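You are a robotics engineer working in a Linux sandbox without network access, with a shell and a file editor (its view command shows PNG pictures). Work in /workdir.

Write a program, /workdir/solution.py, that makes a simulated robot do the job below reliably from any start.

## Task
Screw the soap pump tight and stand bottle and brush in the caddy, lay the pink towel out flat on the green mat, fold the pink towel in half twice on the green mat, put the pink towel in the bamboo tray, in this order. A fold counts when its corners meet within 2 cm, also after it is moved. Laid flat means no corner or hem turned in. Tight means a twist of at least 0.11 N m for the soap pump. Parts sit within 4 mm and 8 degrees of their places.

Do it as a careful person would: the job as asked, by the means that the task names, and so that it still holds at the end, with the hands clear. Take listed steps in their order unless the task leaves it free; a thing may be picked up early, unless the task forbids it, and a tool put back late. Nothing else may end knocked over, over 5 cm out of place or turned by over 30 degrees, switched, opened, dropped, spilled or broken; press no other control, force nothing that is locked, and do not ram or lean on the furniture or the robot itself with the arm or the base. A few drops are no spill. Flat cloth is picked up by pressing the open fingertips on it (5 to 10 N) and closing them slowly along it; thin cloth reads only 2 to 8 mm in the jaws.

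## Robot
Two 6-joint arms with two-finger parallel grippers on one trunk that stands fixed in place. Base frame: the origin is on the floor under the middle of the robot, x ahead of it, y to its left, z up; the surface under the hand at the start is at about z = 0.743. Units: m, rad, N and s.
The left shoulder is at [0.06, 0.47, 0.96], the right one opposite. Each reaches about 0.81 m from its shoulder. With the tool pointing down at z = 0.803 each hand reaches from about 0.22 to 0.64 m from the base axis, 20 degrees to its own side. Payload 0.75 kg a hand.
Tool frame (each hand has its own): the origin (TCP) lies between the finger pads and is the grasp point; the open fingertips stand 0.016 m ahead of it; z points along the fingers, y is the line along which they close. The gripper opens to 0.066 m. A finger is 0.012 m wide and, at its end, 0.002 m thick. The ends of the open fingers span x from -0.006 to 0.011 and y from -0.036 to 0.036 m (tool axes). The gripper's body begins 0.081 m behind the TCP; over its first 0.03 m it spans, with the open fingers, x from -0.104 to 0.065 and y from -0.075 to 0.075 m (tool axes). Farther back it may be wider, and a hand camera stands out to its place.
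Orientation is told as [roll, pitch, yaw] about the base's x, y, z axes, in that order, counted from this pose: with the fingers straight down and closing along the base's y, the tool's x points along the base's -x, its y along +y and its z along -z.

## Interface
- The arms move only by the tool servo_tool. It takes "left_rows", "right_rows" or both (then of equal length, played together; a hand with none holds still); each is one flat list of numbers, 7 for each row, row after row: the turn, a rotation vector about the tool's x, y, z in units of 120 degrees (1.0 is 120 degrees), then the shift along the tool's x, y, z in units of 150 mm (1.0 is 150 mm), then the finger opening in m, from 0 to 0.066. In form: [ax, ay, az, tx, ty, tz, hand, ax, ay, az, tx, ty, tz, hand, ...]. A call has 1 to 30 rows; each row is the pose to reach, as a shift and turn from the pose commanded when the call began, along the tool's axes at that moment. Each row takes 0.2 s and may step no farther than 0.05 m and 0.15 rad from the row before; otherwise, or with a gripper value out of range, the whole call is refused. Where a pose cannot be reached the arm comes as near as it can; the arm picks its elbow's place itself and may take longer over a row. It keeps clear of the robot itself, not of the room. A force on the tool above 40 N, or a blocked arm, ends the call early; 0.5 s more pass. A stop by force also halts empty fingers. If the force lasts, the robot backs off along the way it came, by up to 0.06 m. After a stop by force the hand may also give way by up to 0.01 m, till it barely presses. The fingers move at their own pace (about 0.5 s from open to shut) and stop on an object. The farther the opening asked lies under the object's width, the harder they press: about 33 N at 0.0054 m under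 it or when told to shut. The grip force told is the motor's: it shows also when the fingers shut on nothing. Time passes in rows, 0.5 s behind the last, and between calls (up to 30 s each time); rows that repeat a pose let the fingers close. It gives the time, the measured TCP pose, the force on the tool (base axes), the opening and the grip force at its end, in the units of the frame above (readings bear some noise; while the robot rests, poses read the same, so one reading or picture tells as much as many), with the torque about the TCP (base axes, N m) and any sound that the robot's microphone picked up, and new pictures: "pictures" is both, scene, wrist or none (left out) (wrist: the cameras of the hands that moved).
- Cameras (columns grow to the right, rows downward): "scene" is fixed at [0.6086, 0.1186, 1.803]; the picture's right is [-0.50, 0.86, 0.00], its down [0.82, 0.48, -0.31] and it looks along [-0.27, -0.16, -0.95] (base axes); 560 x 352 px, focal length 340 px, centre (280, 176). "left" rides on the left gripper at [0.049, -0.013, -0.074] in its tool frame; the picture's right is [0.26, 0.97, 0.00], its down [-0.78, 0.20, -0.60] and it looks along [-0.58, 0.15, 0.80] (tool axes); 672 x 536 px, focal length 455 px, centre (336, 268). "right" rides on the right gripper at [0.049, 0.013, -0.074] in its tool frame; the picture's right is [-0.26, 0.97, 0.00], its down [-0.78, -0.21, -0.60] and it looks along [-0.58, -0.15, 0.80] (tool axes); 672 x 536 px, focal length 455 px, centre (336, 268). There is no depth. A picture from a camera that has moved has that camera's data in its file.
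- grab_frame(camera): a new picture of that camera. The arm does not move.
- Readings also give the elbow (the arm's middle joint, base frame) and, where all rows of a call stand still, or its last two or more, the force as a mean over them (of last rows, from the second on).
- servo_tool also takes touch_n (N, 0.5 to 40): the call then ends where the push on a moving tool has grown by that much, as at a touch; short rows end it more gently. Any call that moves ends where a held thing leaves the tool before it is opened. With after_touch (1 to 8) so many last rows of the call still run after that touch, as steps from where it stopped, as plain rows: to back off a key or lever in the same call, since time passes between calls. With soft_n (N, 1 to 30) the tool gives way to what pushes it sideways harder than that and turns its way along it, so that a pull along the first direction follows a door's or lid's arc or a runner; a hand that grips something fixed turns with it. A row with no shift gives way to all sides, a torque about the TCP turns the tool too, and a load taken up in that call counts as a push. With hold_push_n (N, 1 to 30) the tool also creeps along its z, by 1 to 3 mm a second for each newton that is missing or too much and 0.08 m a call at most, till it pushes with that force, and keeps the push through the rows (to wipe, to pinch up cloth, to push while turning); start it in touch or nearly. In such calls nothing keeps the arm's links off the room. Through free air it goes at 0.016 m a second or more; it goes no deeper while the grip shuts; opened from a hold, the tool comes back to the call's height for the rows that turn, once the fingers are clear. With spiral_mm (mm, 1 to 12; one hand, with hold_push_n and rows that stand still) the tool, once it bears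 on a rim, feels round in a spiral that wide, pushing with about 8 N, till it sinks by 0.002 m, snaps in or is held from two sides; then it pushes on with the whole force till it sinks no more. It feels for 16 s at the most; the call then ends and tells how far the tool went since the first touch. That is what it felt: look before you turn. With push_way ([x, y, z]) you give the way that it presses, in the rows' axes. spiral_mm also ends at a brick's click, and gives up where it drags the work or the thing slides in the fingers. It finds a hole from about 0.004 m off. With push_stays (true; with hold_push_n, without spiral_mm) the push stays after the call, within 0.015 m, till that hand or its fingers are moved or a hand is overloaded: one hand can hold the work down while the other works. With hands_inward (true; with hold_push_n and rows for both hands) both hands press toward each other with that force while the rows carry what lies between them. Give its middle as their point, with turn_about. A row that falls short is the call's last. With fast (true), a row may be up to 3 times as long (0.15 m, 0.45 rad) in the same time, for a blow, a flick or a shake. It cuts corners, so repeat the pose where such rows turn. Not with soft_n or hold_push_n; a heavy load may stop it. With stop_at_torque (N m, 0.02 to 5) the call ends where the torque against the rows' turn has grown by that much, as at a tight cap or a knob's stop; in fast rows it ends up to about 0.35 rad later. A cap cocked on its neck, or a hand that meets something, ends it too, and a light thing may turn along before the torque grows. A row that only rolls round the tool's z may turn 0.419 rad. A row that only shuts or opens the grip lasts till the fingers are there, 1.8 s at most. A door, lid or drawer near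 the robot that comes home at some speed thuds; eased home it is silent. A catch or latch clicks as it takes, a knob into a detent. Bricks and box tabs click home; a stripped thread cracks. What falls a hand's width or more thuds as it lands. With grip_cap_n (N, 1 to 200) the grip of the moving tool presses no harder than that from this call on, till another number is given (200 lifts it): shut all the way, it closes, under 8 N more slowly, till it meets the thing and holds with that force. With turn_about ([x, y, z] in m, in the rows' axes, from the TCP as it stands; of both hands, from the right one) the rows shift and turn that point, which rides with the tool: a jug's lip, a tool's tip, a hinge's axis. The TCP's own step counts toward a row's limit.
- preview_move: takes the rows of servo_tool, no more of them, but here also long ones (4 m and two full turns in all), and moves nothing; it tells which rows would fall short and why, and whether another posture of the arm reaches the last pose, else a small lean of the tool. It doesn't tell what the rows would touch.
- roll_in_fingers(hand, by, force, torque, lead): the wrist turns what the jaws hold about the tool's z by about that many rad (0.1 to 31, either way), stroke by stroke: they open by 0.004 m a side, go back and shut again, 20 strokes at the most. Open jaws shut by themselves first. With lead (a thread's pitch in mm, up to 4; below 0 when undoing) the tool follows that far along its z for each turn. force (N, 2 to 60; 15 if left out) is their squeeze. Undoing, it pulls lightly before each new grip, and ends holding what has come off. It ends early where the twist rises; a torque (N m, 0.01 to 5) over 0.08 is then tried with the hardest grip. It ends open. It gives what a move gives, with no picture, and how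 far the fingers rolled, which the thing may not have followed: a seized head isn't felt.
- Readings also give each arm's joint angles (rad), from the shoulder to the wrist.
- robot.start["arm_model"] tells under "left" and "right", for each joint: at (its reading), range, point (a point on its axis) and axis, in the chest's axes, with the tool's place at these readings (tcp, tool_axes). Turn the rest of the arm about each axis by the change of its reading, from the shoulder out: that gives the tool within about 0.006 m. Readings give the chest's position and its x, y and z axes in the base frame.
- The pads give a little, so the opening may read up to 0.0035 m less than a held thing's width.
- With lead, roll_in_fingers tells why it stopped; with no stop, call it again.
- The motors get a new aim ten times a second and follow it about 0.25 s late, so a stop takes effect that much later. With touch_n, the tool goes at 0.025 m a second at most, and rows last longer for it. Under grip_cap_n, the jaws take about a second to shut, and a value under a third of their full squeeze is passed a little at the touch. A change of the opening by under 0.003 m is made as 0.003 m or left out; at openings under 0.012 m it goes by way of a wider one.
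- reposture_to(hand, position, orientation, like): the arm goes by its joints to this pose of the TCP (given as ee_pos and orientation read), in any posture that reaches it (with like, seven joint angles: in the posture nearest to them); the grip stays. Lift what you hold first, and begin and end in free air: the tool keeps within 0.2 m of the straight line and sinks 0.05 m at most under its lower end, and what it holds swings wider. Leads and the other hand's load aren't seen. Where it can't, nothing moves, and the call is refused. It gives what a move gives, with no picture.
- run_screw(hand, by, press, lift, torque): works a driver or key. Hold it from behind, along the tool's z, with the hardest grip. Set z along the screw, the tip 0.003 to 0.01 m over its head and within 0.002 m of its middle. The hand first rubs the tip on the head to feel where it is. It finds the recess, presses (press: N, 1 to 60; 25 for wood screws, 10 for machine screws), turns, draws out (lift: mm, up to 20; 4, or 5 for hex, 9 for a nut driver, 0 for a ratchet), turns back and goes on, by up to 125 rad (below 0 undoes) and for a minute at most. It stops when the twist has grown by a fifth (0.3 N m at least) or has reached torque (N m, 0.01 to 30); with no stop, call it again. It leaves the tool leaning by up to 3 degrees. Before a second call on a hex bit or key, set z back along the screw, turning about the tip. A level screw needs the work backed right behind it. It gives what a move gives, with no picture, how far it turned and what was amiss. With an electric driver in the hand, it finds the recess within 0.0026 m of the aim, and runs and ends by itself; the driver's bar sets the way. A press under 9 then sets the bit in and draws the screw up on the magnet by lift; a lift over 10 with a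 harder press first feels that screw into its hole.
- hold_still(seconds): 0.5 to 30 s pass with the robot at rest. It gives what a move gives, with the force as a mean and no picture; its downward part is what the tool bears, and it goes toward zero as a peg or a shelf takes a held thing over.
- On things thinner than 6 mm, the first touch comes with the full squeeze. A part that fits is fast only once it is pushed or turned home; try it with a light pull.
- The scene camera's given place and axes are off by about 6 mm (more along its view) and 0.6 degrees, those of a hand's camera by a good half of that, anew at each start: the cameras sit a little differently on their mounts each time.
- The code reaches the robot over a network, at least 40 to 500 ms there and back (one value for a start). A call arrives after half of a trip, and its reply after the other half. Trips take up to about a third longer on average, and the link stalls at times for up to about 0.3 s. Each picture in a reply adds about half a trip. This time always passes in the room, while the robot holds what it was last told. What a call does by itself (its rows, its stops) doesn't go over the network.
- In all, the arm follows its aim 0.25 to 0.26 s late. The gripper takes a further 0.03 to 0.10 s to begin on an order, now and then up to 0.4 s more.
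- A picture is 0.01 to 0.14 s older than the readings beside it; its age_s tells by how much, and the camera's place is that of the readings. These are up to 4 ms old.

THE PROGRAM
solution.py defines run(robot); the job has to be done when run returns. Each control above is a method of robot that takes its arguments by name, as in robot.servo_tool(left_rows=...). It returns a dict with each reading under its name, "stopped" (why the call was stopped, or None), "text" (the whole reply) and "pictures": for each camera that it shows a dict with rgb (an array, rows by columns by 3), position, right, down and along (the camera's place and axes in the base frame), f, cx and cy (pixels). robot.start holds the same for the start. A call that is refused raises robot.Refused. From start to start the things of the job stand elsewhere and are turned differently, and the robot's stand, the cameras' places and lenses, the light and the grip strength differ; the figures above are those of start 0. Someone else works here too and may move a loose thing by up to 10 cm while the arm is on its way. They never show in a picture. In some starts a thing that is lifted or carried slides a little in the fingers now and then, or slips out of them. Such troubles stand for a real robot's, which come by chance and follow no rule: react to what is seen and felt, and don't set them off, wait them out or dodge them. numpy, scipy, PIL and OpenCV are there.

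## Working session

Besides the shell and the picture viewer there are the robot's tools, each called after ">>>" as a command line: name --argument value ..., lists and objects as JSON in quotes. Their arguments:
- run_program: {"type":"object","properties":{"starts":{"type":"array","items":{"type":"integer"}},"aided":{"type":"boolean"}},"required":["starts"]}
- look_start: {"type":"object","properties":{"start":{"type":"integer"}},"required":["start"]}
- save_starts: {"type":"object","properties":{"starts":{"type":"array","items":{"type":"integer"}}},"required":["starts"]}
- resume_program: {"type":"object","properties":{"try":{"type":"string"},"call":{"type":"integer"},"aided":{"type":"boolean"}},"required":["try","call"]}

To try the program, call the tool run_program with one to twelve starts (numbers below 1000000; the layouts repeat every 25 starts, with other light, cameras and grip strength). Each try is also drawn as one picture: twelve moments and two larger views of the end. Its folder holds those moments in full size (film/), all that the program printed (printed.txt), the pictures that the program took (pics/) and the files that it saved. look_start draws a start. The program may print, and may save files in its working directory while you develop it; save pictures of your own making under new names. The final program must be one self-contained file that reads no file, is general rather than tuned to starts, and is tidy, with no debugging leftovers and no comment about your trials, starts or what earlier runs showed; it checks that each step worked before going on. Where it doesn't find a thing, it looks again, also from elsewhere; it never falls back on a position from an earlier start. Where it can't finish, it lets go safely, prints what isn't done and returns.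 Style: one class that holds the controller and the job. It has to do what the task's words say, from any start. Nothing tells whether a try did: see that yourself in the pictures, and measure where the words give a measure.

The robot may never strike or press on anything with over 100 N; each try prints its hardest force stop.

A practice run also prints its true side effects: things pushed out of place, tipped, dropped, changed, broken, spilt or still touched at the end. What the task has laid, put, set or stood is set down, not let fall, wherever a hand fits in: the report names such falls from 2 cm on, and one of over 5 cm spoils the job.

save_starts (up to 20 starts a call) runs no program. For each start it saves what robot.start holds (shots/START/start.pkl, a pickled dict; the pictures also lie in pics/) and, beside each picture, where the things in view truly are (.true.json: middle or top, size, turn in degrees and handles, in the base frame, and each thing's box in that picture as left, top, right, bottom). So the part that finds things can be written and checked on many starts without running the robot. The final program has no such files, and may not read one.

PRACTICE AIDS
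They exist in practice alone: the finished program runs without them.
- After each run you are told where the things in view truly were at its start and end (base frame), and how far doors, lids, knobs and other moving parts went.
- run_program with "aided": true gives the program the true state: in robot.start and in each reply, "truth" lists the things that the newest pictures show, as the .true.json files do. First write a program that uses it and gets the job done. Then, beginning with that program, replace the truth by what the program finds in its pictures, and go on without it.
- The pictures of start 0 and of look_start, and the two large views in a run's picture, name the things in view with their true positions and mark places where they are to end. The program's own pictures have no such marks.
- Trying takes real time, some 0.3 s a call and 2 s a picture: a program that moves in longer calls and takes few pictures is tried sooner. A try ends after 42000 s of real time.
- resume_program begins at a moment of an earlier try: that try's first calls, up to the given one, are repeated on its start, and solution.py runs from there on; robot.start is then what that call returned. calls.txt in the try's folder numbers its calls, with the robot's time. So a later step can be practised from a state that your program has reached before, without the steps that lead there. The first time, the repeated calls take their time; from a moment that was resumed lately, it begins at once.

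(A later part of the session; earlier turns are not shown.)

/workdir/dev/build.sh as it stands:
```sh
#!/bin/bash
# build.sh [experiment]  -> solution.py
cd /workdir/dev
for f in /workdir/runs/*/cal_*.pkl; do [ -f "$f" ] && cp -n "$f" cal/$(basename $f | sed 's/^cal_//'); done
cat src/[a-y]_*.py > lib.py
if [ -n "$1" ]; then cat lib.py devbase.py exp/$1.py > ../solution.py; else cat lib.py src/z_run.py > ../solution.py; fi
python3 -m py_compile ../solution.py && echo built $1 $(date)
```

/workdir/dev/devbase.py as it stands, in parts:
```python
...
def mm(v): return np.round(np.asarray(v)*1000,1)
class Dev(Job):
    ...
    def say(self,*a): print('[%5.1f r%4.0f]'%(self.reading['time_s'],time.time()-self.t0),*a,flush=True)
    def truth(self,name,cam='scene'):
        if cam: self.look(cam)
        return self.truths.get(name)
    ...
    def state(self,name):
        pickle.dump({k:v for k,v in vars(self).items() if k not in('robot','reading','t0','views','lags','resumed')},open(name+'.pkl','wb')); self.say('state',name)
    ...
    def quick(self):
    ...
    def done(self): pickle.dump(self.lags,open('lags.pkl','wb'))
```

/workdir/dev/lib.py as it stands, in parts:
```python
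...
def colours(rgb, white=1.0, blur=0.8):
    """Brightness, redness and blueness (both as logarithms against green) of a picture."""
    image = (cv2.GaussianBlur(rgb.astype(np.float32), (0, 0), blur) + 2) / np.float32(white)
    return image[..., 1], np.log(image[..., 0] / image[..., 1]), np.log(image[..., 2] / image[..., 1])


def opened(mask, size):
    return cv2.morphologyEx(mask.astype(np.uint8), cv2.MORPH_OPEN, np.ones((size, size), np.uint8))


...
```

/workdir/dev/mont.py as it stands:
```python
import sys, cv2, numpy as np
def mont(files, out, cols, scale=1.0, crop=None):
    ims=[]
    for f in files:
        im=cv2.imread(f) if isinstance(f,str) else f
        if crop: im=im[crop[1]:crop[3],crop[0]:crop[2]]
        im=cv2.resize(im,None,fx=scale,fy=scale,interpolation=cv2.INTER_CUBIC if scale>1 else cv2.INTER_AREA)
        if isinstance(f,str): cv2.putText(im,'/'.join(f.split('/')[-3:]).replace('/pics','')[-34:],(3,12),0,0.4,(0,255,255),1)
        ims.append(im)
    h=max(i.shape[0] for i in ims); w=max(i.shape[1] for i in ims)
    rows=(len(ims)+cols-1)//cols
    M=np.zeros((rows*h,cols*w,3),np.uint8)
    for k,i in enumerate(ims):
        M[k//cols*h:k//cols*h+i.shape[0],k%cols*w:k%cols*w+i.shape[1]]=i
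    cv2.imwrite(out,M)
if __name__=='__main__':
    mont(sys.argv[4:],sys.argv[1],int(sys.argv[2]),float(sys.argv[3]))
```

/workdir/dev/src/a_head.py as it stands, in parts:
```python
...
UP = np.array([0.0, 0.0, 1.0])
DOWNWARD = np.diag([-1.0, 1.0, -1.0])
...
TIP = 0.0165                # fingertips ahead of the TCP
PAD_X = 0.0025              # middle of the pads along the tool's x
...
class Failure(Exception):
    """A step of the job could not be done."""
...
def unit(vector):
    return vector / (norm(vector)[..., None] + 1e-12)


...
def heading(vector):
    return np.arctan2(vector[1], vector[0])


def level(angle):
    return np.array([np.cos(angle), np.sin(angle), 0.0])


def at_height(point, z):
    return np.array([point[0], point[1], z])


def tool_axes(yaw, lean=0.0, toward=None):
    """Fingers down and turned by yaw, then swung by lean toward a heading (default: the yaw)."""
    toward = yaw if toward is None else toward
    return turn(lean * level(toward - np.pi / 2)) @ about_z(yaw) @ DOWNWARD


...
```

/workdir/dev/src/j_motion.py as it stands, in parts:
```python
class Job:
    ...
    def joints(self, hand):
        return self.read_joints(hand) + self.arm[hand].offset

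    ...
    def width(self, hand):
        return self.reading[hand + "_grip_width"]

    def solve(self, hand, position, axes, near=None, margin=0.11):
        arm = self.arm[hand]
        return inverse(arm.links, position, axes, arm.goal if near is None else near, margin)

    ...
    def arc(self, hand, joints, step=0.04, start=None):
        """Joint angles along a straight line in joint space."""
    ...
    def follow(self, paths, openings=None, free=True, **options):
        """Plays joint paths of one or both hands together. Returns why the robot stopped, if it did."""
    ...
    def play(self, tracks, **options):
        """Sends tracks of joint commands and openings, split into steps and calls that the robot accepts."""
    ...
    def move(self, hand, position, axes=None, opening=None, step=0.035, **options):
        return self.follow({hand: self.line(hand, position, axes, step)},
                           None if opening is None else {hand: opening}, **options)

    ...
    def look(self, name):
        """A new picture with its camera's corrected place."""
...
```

View /workdir/start0/pics/000_right.png

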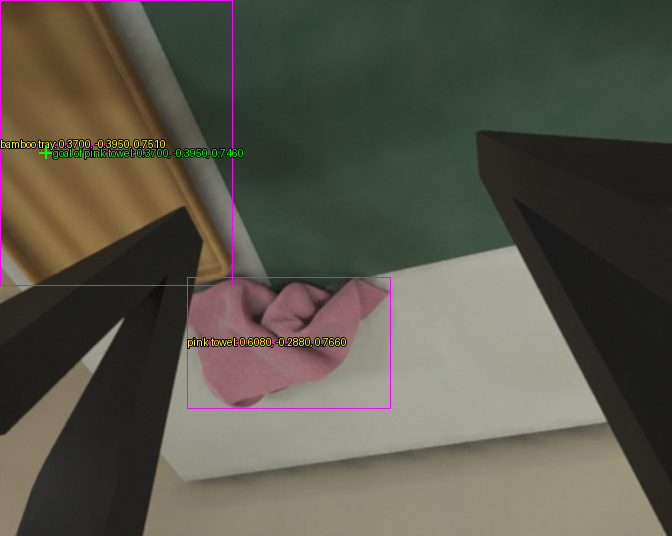

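```bash
cd /workdir
cat > dev/exp/tw1.py <<'E'
def radial(j,h,p):
    d=p-j.arm[h].links.shoulder; return heading(d)
def lean_for(j,h,p,yaw=None,extra=0.0):
    yaw=radial(j,h,p) if yaw is None else yaw
    for lean in np.radians(np.arange(0,91,5)):
        R=tool_axes(yaw,lean)
        qs=[j.solve(h,p+d,R) for d in (0.02*level(yaw),extra*UP+0.02*level(yaw),-0.02*UP)]
        if all(q is not None for q in qs): return R,lean
    raise Failure('no lean')
def tip_to_tcp(p,R): return p-R@np.array([PAD_X,0,TIP])
def tw(j):
    t=j.truth('pink towel'); j.say('towel',t['own_corners'],t['lies_open'],t['top_z']); return np.array(t['own_corners']),t
def pinch(j,h,p,R,opening=.04,push=6,rows=10):
    tcp=tip_to_tcp(p,R)
    j.follow({h:j.arc(h,j.solve(h,tcp+.07*UP,R))},{h:opening}); j.look(h)
    j.move(h,tcp+.012*UP); j.move(h,tcp-.012*UP,step=.005,touch_n=7)
    a=j.arm[h]; way=(-UP@R).tolist()
    ops=np.r_[opening,opening,opening,np.linspace(opening,0,rows),0,0]
    a.opening=0
    s=j.play({h:np.c_[np.tile(a.command,(len(ops),1)),ops]},hold_push_n=push,push_way=way); a.goal=j.joints(h)
    j.say('pinched',j.reading['text'][:600]); j.look(h)
    j.move(h,tcp+.04*UP,R,step=.015); j.look(h); j.say('w',mm(j.width(h)))
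def run(robot):
    j=Dev(robot); j.quick(); j.verbose=True
    c,t=tw(j); h='right'
    d=unit(at_height(np.array(t['centre'])-c[2],0)); p=at_height(c[2]+.025*d,.743)
    R,lean=lean_for(j,h,tip_to_tcp(p,DOWNWARD),extra=.07); j.say('lean',np.degrees(lean))
    pinch(j,h,p,R); j.state('pinched')
    j.move(h,np.array([.48,-.1,1.0]),tool_axes(.7,.6)); tw(j)
    j.move(h,np.array([.45,-.05,1.35]),tool_axes(.8,1.4)); tw(j); j.look(h)
    q=j.solve('left',np.array([.22,.33,1.05]),tool_axes(-1.0,.9))
    j.follow({'left':j.arc('left',q)}); j.look('left'); tw(j); j.say('w',mm(j.width(h)));j.state('hang')
    j.done()
E
dev/build.sh tw1
```

```text
built tw1 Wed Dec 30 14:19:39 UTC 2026
```

>>> run_program --starts '[0,1,5]' --aided true

```text
start 0: the program ran to its end; ended at 38 s after 21 calls; force stops 0; side effects: guest towel is still touched; picture: runs/009_start0/film.png
truly, at the start (base frame, m): stone caddy middle [0.323, 0.336, 0.757], turned -95.0 degrees; soap bottle middle [0.481, 0.389, 0.794], turned 145.0 degrees; nail brush middle [0.439, 0.316, 0.773], turned -94.0 degrees; soap pump middle [0.336, 0.429, 0.753], turned 58.0 degrees; pink towel middle [0.608, -0.288, 0.766], its own corners [[0.627, -0.371, 0.743], [0.671, -0.278, 0.743], [0.59, -0.146, 0.743], [0.65, -0.344, 0.805]], 20% lying open; green mat top [0.38, -0.005, 0.743], turned -90.0 degrees; towel tray top [0.37, -0.395, 0.746], turned -90.0 degrees; bamboo tray middle [0.37, -0.395, 0.751], turned -90.0 degrees
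truly, at the end (base frame, m): stone caddy middle [0.323, 0.336, 0.757], turned -95.0 degrees; soap bottle middle [0.481, 0.389, 0.794], turned 145.0 degrees; nail brush middle [0.439, 0.316, 0.773], turned -94.0 degrees; soap pump middle [0.336, 0.429, 0.753], turned 58.0 degrees; pink towel middle [0.462, -0.042, 1.048], its own corners [[0.458, -0.088, 0.796], [0.436, 0.063, 0.926], [0.459, -0.037, 1.321], [0.444, -0.116, 1.043]], 10% lying open; towel tray top [0.37, -0.395, 0.746], turned -90.0 degrees
[  7.7 r  21] mat [ 0.3758 -0.0059  0.0008] scene [-4.1  1.4 -2.   2.9  5.6 -2.8] (array([-14.3,  -8.7,   4. ,  42.4,  22. ,  15.5]), array([ 47. , -12.4, -75. ])) (array([ -9. , -10.4,   8.6,  19.4,  21.5,  11.2]), array([ 48.2,  14.5, -76. ]))
[  7.7 r  24] towel [[0.627, -0.371, 0.743], [0.671, -0.278, 0.743], [0.59, -0.146, 0.743], [0.65, -0.344, 0.805]] 0.2 0.813
[  7.7 r  24] lean 14.999999999999998
[ 13.5 r  38] right 20 at [ 592.4 -171.7  835.1] err [0.9 0.  5.5] F [-15.3, -9.0, 0.1] w 40.0 
[ 15.5 r  48] right 2 at [ 589.1 -172.8  770. ] err [-2.4 -1.1 -1.5] F [3.5, 1.7, 5.0] w 40.0 
[ 16.9 r  62] right 5 at [ 590.1 -171.8  768.9] err [-1.4 -0.1 21.3] F [-1.4, -1.4, -0.1] w 40.0 stopped in row 2 (right hand): the force on the tool changed by as much as was asked; the 
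[ 21.8 r 106] pinched time_s: 21.8
left_ee_pos: [0.2726, 0.5943, 1.0746]
left_orientation: [0.047, -0.103, 0.468]
left_contact_force: [-1.3, -1.0, -1.5]
left_mean force: [-1.8, -0.99, -1.46]
left_ft_torque: [0.02, -0.09, -0.03]
left_grip_width: 0.066
left_gripper_force: 0.0
left_joint angles: [-0.492, -0.44, 0.0, 1.957, -0.044, 1.522, -0.023]
left_elbow: [-0.005, 0.4349, 1.2571]
right_ee_pos: [0.5995, -0.1633, 0.7619]
right_orientation: [-0.021, -0.298, 0.544]
right_contact_force: [-13.4, -7.3, 9.6]
right_mean force: [-10.68, -6.42, 7.31]
right_ft_torque: [0.08, -0.02, 0.0]
right_grip_width: 0.0065
right_gripper_fo
[ 24.0 r 127] right 3 at [ 580.5 -177.1  795.3] err [-11.   -5.4  -4.3] F [14.1, 8.0, -4.8] w 3.0 
[ 24.0 r 132] w 3.0
[ 24.0 r 132] state pinched
[ 27.1 r 157] right 7 at [ 468.5 -104.   985.8] err [-11.5  -4.  -14.2] F [9.7, 8.1, 0.0] w 3.0 
[ 27.1 r 163] towel [[0.612, -0.37, 0.743], [0.675, -0.279, 0.743], [0.486, -0.091, 0.969], [0.59, -0.21, 0.788]] 0.34 0.973
[ 30.9 r 191] right 11 at [ 440.   -57.7 1319.5] err [-10.   -7.7 -30.5] F [-7.0, -8.8, -8.6] w 2.9 
[ 30.9 r 196] towel [[0.459, -0.121, 0.799], [0.46, 0.051, 0.921], [0.459, -0.038, 1.32], [0.428, -0.116, 1.043]] 0.1 1.32
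[ 36.1 r 236] left 14 at [ 221.   332.1 1049.7] err [ 1.   2.1 -0.3] F [4.3, 1.7, 4.8] w 66.0 
[ 36.1 r 247] towel [[0.457, -0.087, 0.796], [0.426, 0.06, 0.926], [0.459, -0.037, 1.321], [0.447, -0.116, 1.043]] 0.09 1.321
[ 36.1 r 247] w 2.9
[ 36.1 r 247] state hang

start 1: the program crashed; ended at 7 s after 5 calls; force stops 0; side effects: none; picture: runs/009_start1/film.png
truly, at the start (base frame, m): stone caddy middle [0.296, 0.326, 0.757], turned -91.0 degrees; soap bottle middle [0.643, 0.304, 0.794], turned 84.0 degrees; nail brush middle [0.384, 0.435, 0.773], turned -124.0 degrees; soap pump middle [0.527, 0.312, 0.753], turned -164.0 degrees; pink towel middle [0.669, -0.269, 0.766], its own corners [[0.662, -0.347, 0.743], [0.741, -0.283, 0.743], [0.706, -0.124, 0.743], [0.702, -0.325, 0.813]], 20% lying open; green mat top [0.38, -0.005, 0.743], turned -90.0 degrees; towel tray top [0.37, -0.395, 0.746], turned -90.0 degrees; bamboo tray middle [0.37, -0.395, 0.751], turned -90.0 degrees
truly, at the end (base frame, m): stone caddy middle [0.296, 0.326, 0.757], turned -91.0 degrees; soap bottle middle [0.643, 0.304, 0.794], turned 84.0 degrees; nail brush middle [0.384, 0.435, 0.773], turned -124.0 degrees; soap pump middle [0.527, 0.312, 0.753], turned -164.0 degrees; pink towel middle [0.669, -0.269, 0.766], its own corners [[0.662, -0.347, 0.743], [0.741, -0.283, 0.743], [0.706, -0.124, 0.743], [0.702, -0.325, 0.813]], 20% lying open; green mat top [0.38, -0.005, 0.743], turned -90.0 degrees; towel tray top [0.37, -0.395, 0.746], turned -90.0 degrees; teal t-shirt middle [0.437, 0.72, 0.742], its own corners (two of the hem, then the upper outer ends) [[0.205, 0.553, 0.742], [0.205, 0.886, 0.742], [0.551, 0.972, 0.743], [0.551, 0.467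, 0.743]], the middle of its top edge [0.639, 0.72, 0.742], 100% lying open; bamboo tray middle [0.37, -0.395, 0.751], turned -90.0 degrees
[  6.5 r  17] mat [ 0.3787 -0.0032  0.0053] scene [ 1.9 -1.6  3.5 -3.4 -0.9  5.2] (array([-11.9,  -5.7,   4.2,  13.3,  12.2, -52.5]), array([ 42.4, -11.2, -70.5])) (array([ -0.6,  -2.2,  -3.3,  17.9,   4.8, -57.2]), array([ 46.4,  14.6, -71.6]))
[  6.5 r  18] towel [[0.662, -0.347, 0.743], [0.741, -0.283, 0.743], [0.706, -0.124, 0.743], [0.702, -0.325, 0.813]] 0.2 0.813
Traceback (most recent call last):
  File "solution.py", line 625, in run
    R,lean=lean_for(j,h,tip_to_tcp(p,DOWNWARD),extra=.07); j.say('lean',np.degrees(lean))
           ~~~~~~~~^^^^^^^^^^^^^^^^^^^^^^^^^^^^^^^^^^^^^^
  File "solution.py", line 607, in lean_for
    raise Failure('no lean')
<run_path>.Failure: no lean

start 5: the program ran to its end; ended at 30 s after 21 calls; force stops 0; side effects: guest towel is still touched; picture: runs/009_start5/film.png
truly, at the start (base frame, m): stone caddy middle [0.284, 0.33, 0.757], turned -97.0 degrees; soap bottle middle [0.413, 0.376, 0.794], turned -164.0 degrees; nail brush middle [0.353, 0.48, 0.773], turned -92.0 degrees; soap pump middle [0.51, 0.29, 0.753], turned 64.0 degrees; pink towel middle [0.632, -0.25, 0.767], its own corners [[0.628, -0.329, 0.743], [0.698, -0.251, 0.743], [0.63, -0.104, 0.744], [0.694, -0.275, 0.799]], 20% lying open; green mat top [0.38, -0.005, 0.743], turned -90.0 degrees; towel tray top [0.37, -0.395, 0.746], turned -90.0 degrees; bamboo tray middle [0.37, -0.395, 0.751], turned -90.0 degrees
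truly, at the end (base frame, m): stone caddy middle [0.284, 0.33, 0.757], turned -97.0 degrees; soap bottle middle [0.413, 0.376, 0.794], turned -164.0 degrees; nail brush middle [0.353, 0.48, 0.773], turned -92.0 degrees; soap pump middle [0.51, 0.29, 0.753], turned 64.0 degrees; pink towel middle [0.449, -0.06, 1.072], its own corners [[0.417, -0.088, 0.812], [0.483, -0.12, 0.926], [0.456, -0.027, 1.305], [0.483, -0.063, 1.122]], 8% lying open; towel tray top [0.37, -0.395, 0.746], turned -90.0 degrees
[  6.9 r  17] mat [ 0.374  -0.004   0.0038] scene [-1.8  1.   3.9  4.3  2.1  5.7] (array([-32.8,  -8.1,   1.4,  70.1,  49. ,   2.3]), array([ 49.2, -15.3, -78.3])) (array([ -8.4,  -5. ,   2.8,  31.4,  21.2, -18.1]), array([ 51.1,  14.1, -76.3]))
[  6.9 r  18] towel [[0.628, -0.329, 0.743], [0.698, -0.251, 0.743], [0.63, -0.104, 0.744], [0.694, -0.275, 0.799]] 0.2 0.812
[  6.9 r  18] lean 40.0
[ 11.8 r  29] right 21 at [ 623.8 -132.5  833.6] err [0.9 1.  6.3] F [-12.6, -7.6, 3.0] w 40.0 
[ 13.0 r  34] right 2 at [ 622.5 -132.4  771.6] err [-0.4  1.1  2.4] F [-5.9, -4.7, 4.7] w 40.0 
[ 14.5 r  49] right 5 at [ 624.2 -131.1  763.6] err [ 1.3  2.4 18.3] F [5.2, 4.2, -0.1] w 40.0 stopped in row 4 (right hand): the force on the tool changed by as much as was asked; the 
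[ 19.1 r 100] pinched time_s: 19.1
left_ee_pos: [0.2783, 0.5939, 1.0737]
left_orientation: [0.075, -0.121, 0.459]
left_contact_force: [-1.5, 0.4, -3.0]
left_mean force: [-0.01, 1.04, 0.33]
left_ft_torque: [-0.02, -0.09, -0.02]
left_grip_width: 0.066
left_gripper_force: 0.0
left_joint angles: [-0.457, -0.436, 0.0, 1.958, -0.075, 1.499, 0.007]
left_elbow: [-0.0051, 0.4381, 1.2568]
right_ee_pos: [0.6319, -0.1227, 0.7638]
right_orientation: [-0.019, -0.771, 0.56]
right_contact_force: [-8.1, -5.1, 10.7]
right_mean force: [-6.41, -4.1, 8.4]
right_ft_torque: [-0.13, 0.23, -0.06]
right_grip_width: 0.0046
right_gripper_forc
[ 20.4 r 116] right 3 at [ 606.  -142.2  782.4] err [-16.9  -8.8 -14.9] F [12.0, 8.1, -6.7] w 4.4 
[ 20.4 r 118] w 4.4
[ 20.4 r 118] state pinched
[ 22.7 r 141] right 8 at [ 460.4 -108.5  967.8] err [-19.6  -8.5 -32.2] F [9.5, 8.1, -2.3] w 4.4 
[ 22.7 r 142] towel [[0.626, -0.333, 0.743], [0.695, -0.234, 0.743], [0.47, -0.089, 0.935], [0.564, -0.13, 0.8]] 0.32 0.966
[ 25.7 r 169] right 11 at [ 435.8  -60.6 1315.6] err [-14.2 -10.6 -34.4] F [-5.2, -7.0, -7.9] w 4.2 
[ 25.7 r 170] towel [[0.409, -0.071, 0.81], [0.452, -0.141, 0.93], [0.457, -0.027, 1.304], [0.475, -0.081, 1.121]] 0.08 1.316
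[ 29.6 r 205] left 14 at [ 224.8  330.2 1048.3] err [ 4.8  0.2 -1.7] F [6.7, -0.3, 5.9] w 66.0 
[ 29.6 r 209] towel [[0.419, -0.087, 0.811], [0.487, -0.119, 0.926], [0.456, -0.027, 1.305], [0.484, -0.061, 1.122]] 0.09 1.317
[ 29.6 r 209] w 4.2
[ 29.6 r 209] state hang
```

```bash
cd /workdir; ls runs/009_start0/v; python3 dev/mont.py dev/m1.png 3 0.75 runs/009_start0/v/00[1-3]_right.png runs/009_start5/v/00[1-3]_right.png; python3 dev/mont.py dev/m2.png 3 0.8 runs/009_start0/v/00[5-7]*.png runs/009_start5/v/00[5-7]*.png; grep -A30 pinched runs/009_start0/printed.txt | head -5; cat runs/009_start0/calls.txt | cut -c1-200
```

```text
000_scene.png
001_right.png
002_right.png
003_right.png
004_scene.png
005_scene.png
006_right.png
007_left.png
008_scene.png
[ 21.8 r 106] pinched time_s: 21.8
left_ee_pos: [0.2726, 0.5943, 1.0746]
left_orientation: [0.047, -0.103, 0.468]
left_contact_force: [-1.3, -1.0, -1.5]
left_mean force: [-1.8, -0.99, -1.46]
1 1.0 s reposture_to
2 2.2 s reposture_to
3 3.6 s servo_tool
4 7.7 s servo_tool
5 8.3 s grab_frame
6 13.5 s servo_tool
7 13.9 s grab_frame
8 15.5 s servo_tool
9 16.9 s servo_tool
10 21.8 s servo_tool
11 22.2 s grab_frame
12 24.0 s servo_tool
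13 24.5 s grab_frame
14 27.1 s servo_tool
15 27.6 s grab_frame
16 30.9 s servo_tool
17 31.4 s grab_frame
18 32.0 s grab_frame
19 36.1 s servo_tool
20 36.6 s grab_frame
21 37.2 s grab_frame
```

View /workdir/dev/m1.png

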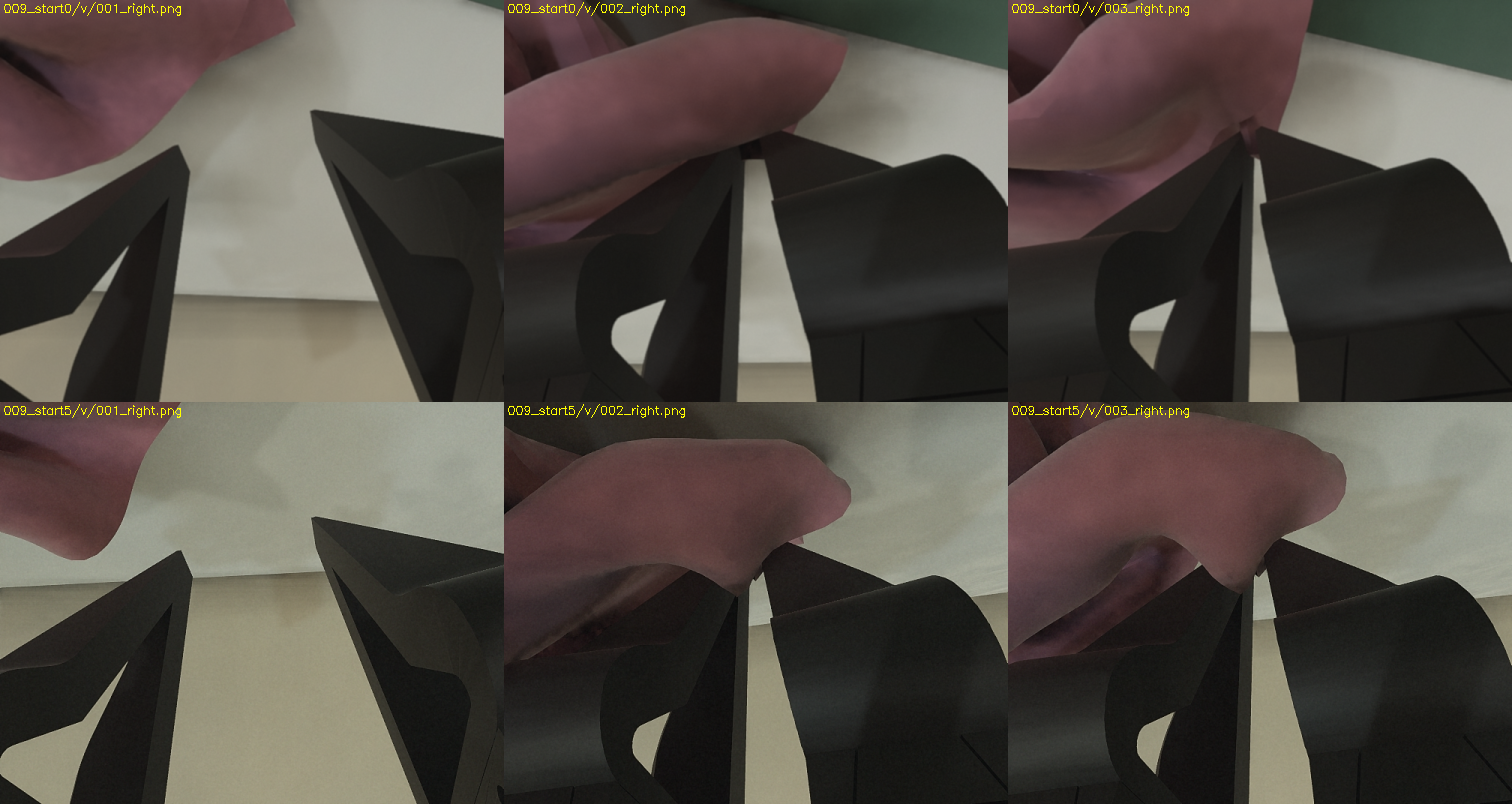

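View /workdir/dev/m2.png

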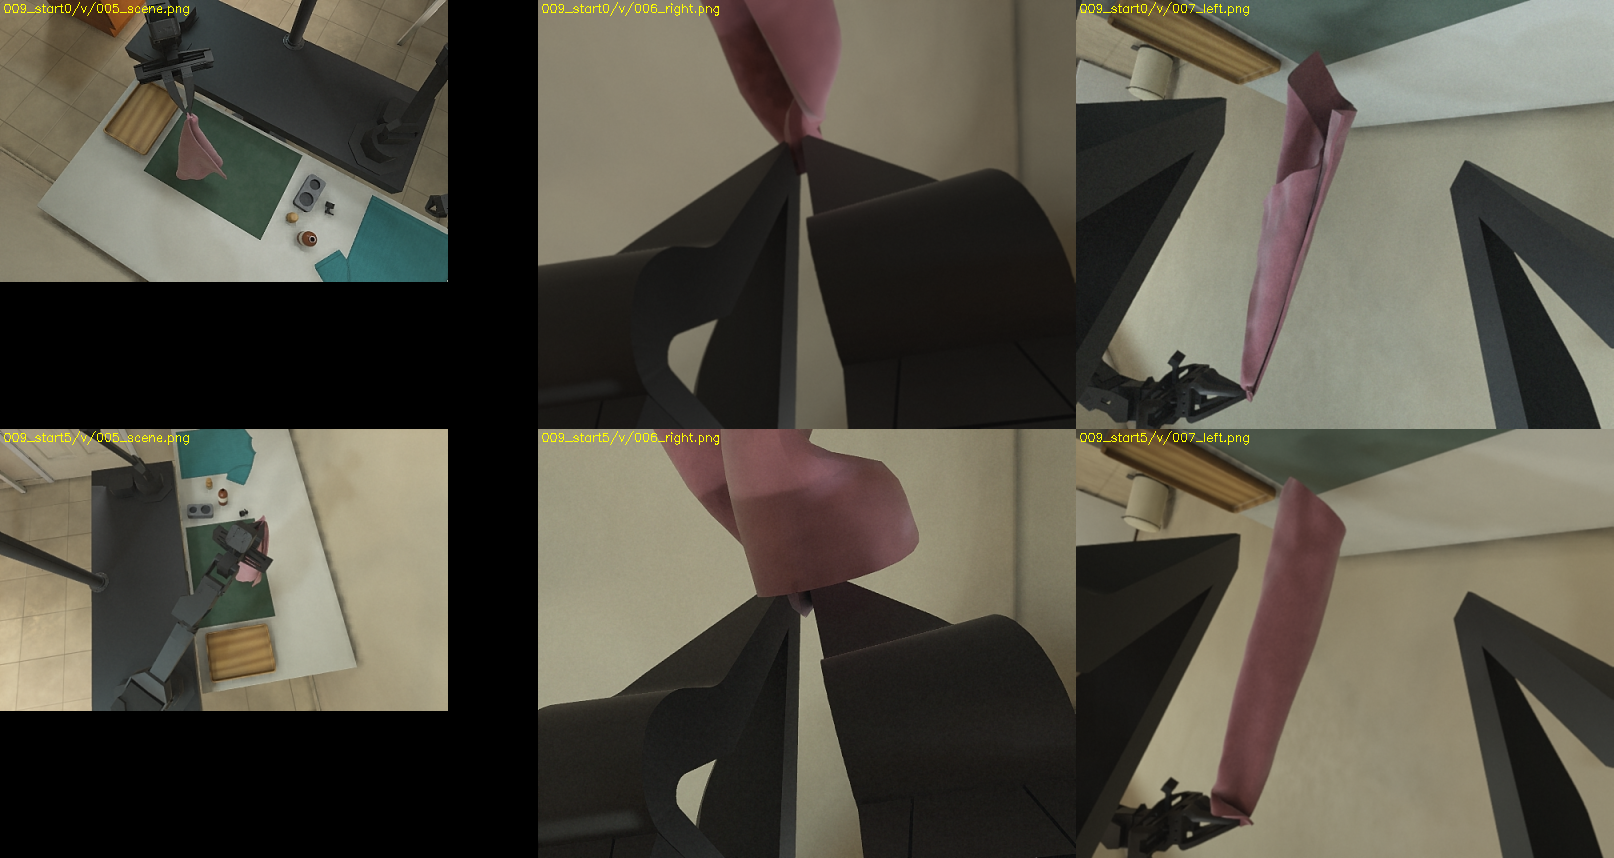

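```bash
cd /workdir
cat > dev/pk.py <<'E'
import sys,pickle,cv2,numpy as np
sys.path.insert(0,'/workdir/dev')
from lib import *
def load(run):
    vs=pickle.load(open(f'/workdir/runs/{run}/views.pkl','rb')); out=[]
    for d in vs:
        v=SimpleNamespace(**d); v.rgb=cv2.imread(f'/workdir/runs/{run}/v/%03d_%s.png'%(v.n,v.name))[...,::-1].copy(); out.append(v)
    return out
def tile(ims,cols,scale=1.0,out='/workdir/dev/m1.png'):
    h=max(i.shape[0] for i in ims); w=max(i.shape[1] for i in ims); rows=-(-len(ims)//cols)
    M=np.zeros((rows*h,cols*w,3),np.uint8)
    for k,i in enumerate(ims): M[k//cols*h:k//cols*h+i.shape[0],k%cols*w:k%cols*w+i.shape[1]]=i
    cv2.imwrite(out,cv2.resize(M,None,fx=scale,fy=scale,interpolation=cv2.INTER_AREA)[...,::-1])
E
python3 - <<'E'
import sys; sys.path.insert(0,'/workdir/dev')
from pk import *
ims=[]
for r in ('009_start0','009_start5'):
    for v in load(r):
        if v.n in (0,3,6,7):
            b,red,blue=colours(v.rgb,v.white)
            m=opened((red>0.15)&(red+blue>0.18)&(blue>-0.12)&(b>18),3)
            im=v.rgb.copy(); cv2.drawContours(im,cv2.findContours(m,cv2.RETR_LIST,cv2.CHAIN_APPROX_NONE)[0],-1,(255,255,0),1); ims.append(im)
            print(r,v.n,v.white,np.percentile(red[m>0],[5,50,95]),np.percentile(blue[m>0],[5,50,95]))
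tile(ims,4,0.6)
E
```

```text
009_start0 0 [0.97073712 1.         0.92760804] [0.22924759 0.37985712 0.43008492] [0.0417171  0.11876822 0.14489413]
009_start0 3 [0.98658375 1.         0.93979018] [0.26667164 0.38707493 0.45240165] [-0.02089444  0.08193967  0.15143444]
009_start0 6 [0.98658375 1.         0.93979018] [0.236896   0.45515917 0.61736315] [-0.05917692  0.07029731  0.11716743]
009_start0 7 [0.9381537 1.        0.9740322] [0.21792192 0.36603498 0.45399501] [0.01998393 0.09630283 0.1289189 ]
009_start5 0 [0.98240334 1.         0.90128524] [0.21622442 0.38095903 0.41071038] [0.04339761 0.11086836 0.15226283]
009_start5 3 [0.97481408 1.         0.90601999] [0.19629117 0.37775858 0.44591821] [0.02112283 0.08190107 0.1743485 ]
009_start5 6 [0.97481408 1.         0.90601999] [0.19629407 0.41592675 0.47158276] [-0.00850731  0.0697607   0.12802792]
009_start5 7 [1.00442502 1.         0.8908552 ] [0.26222835 0.42396665 0.4470687 ] [0.02580705 0.08944321 0.11621509]
```

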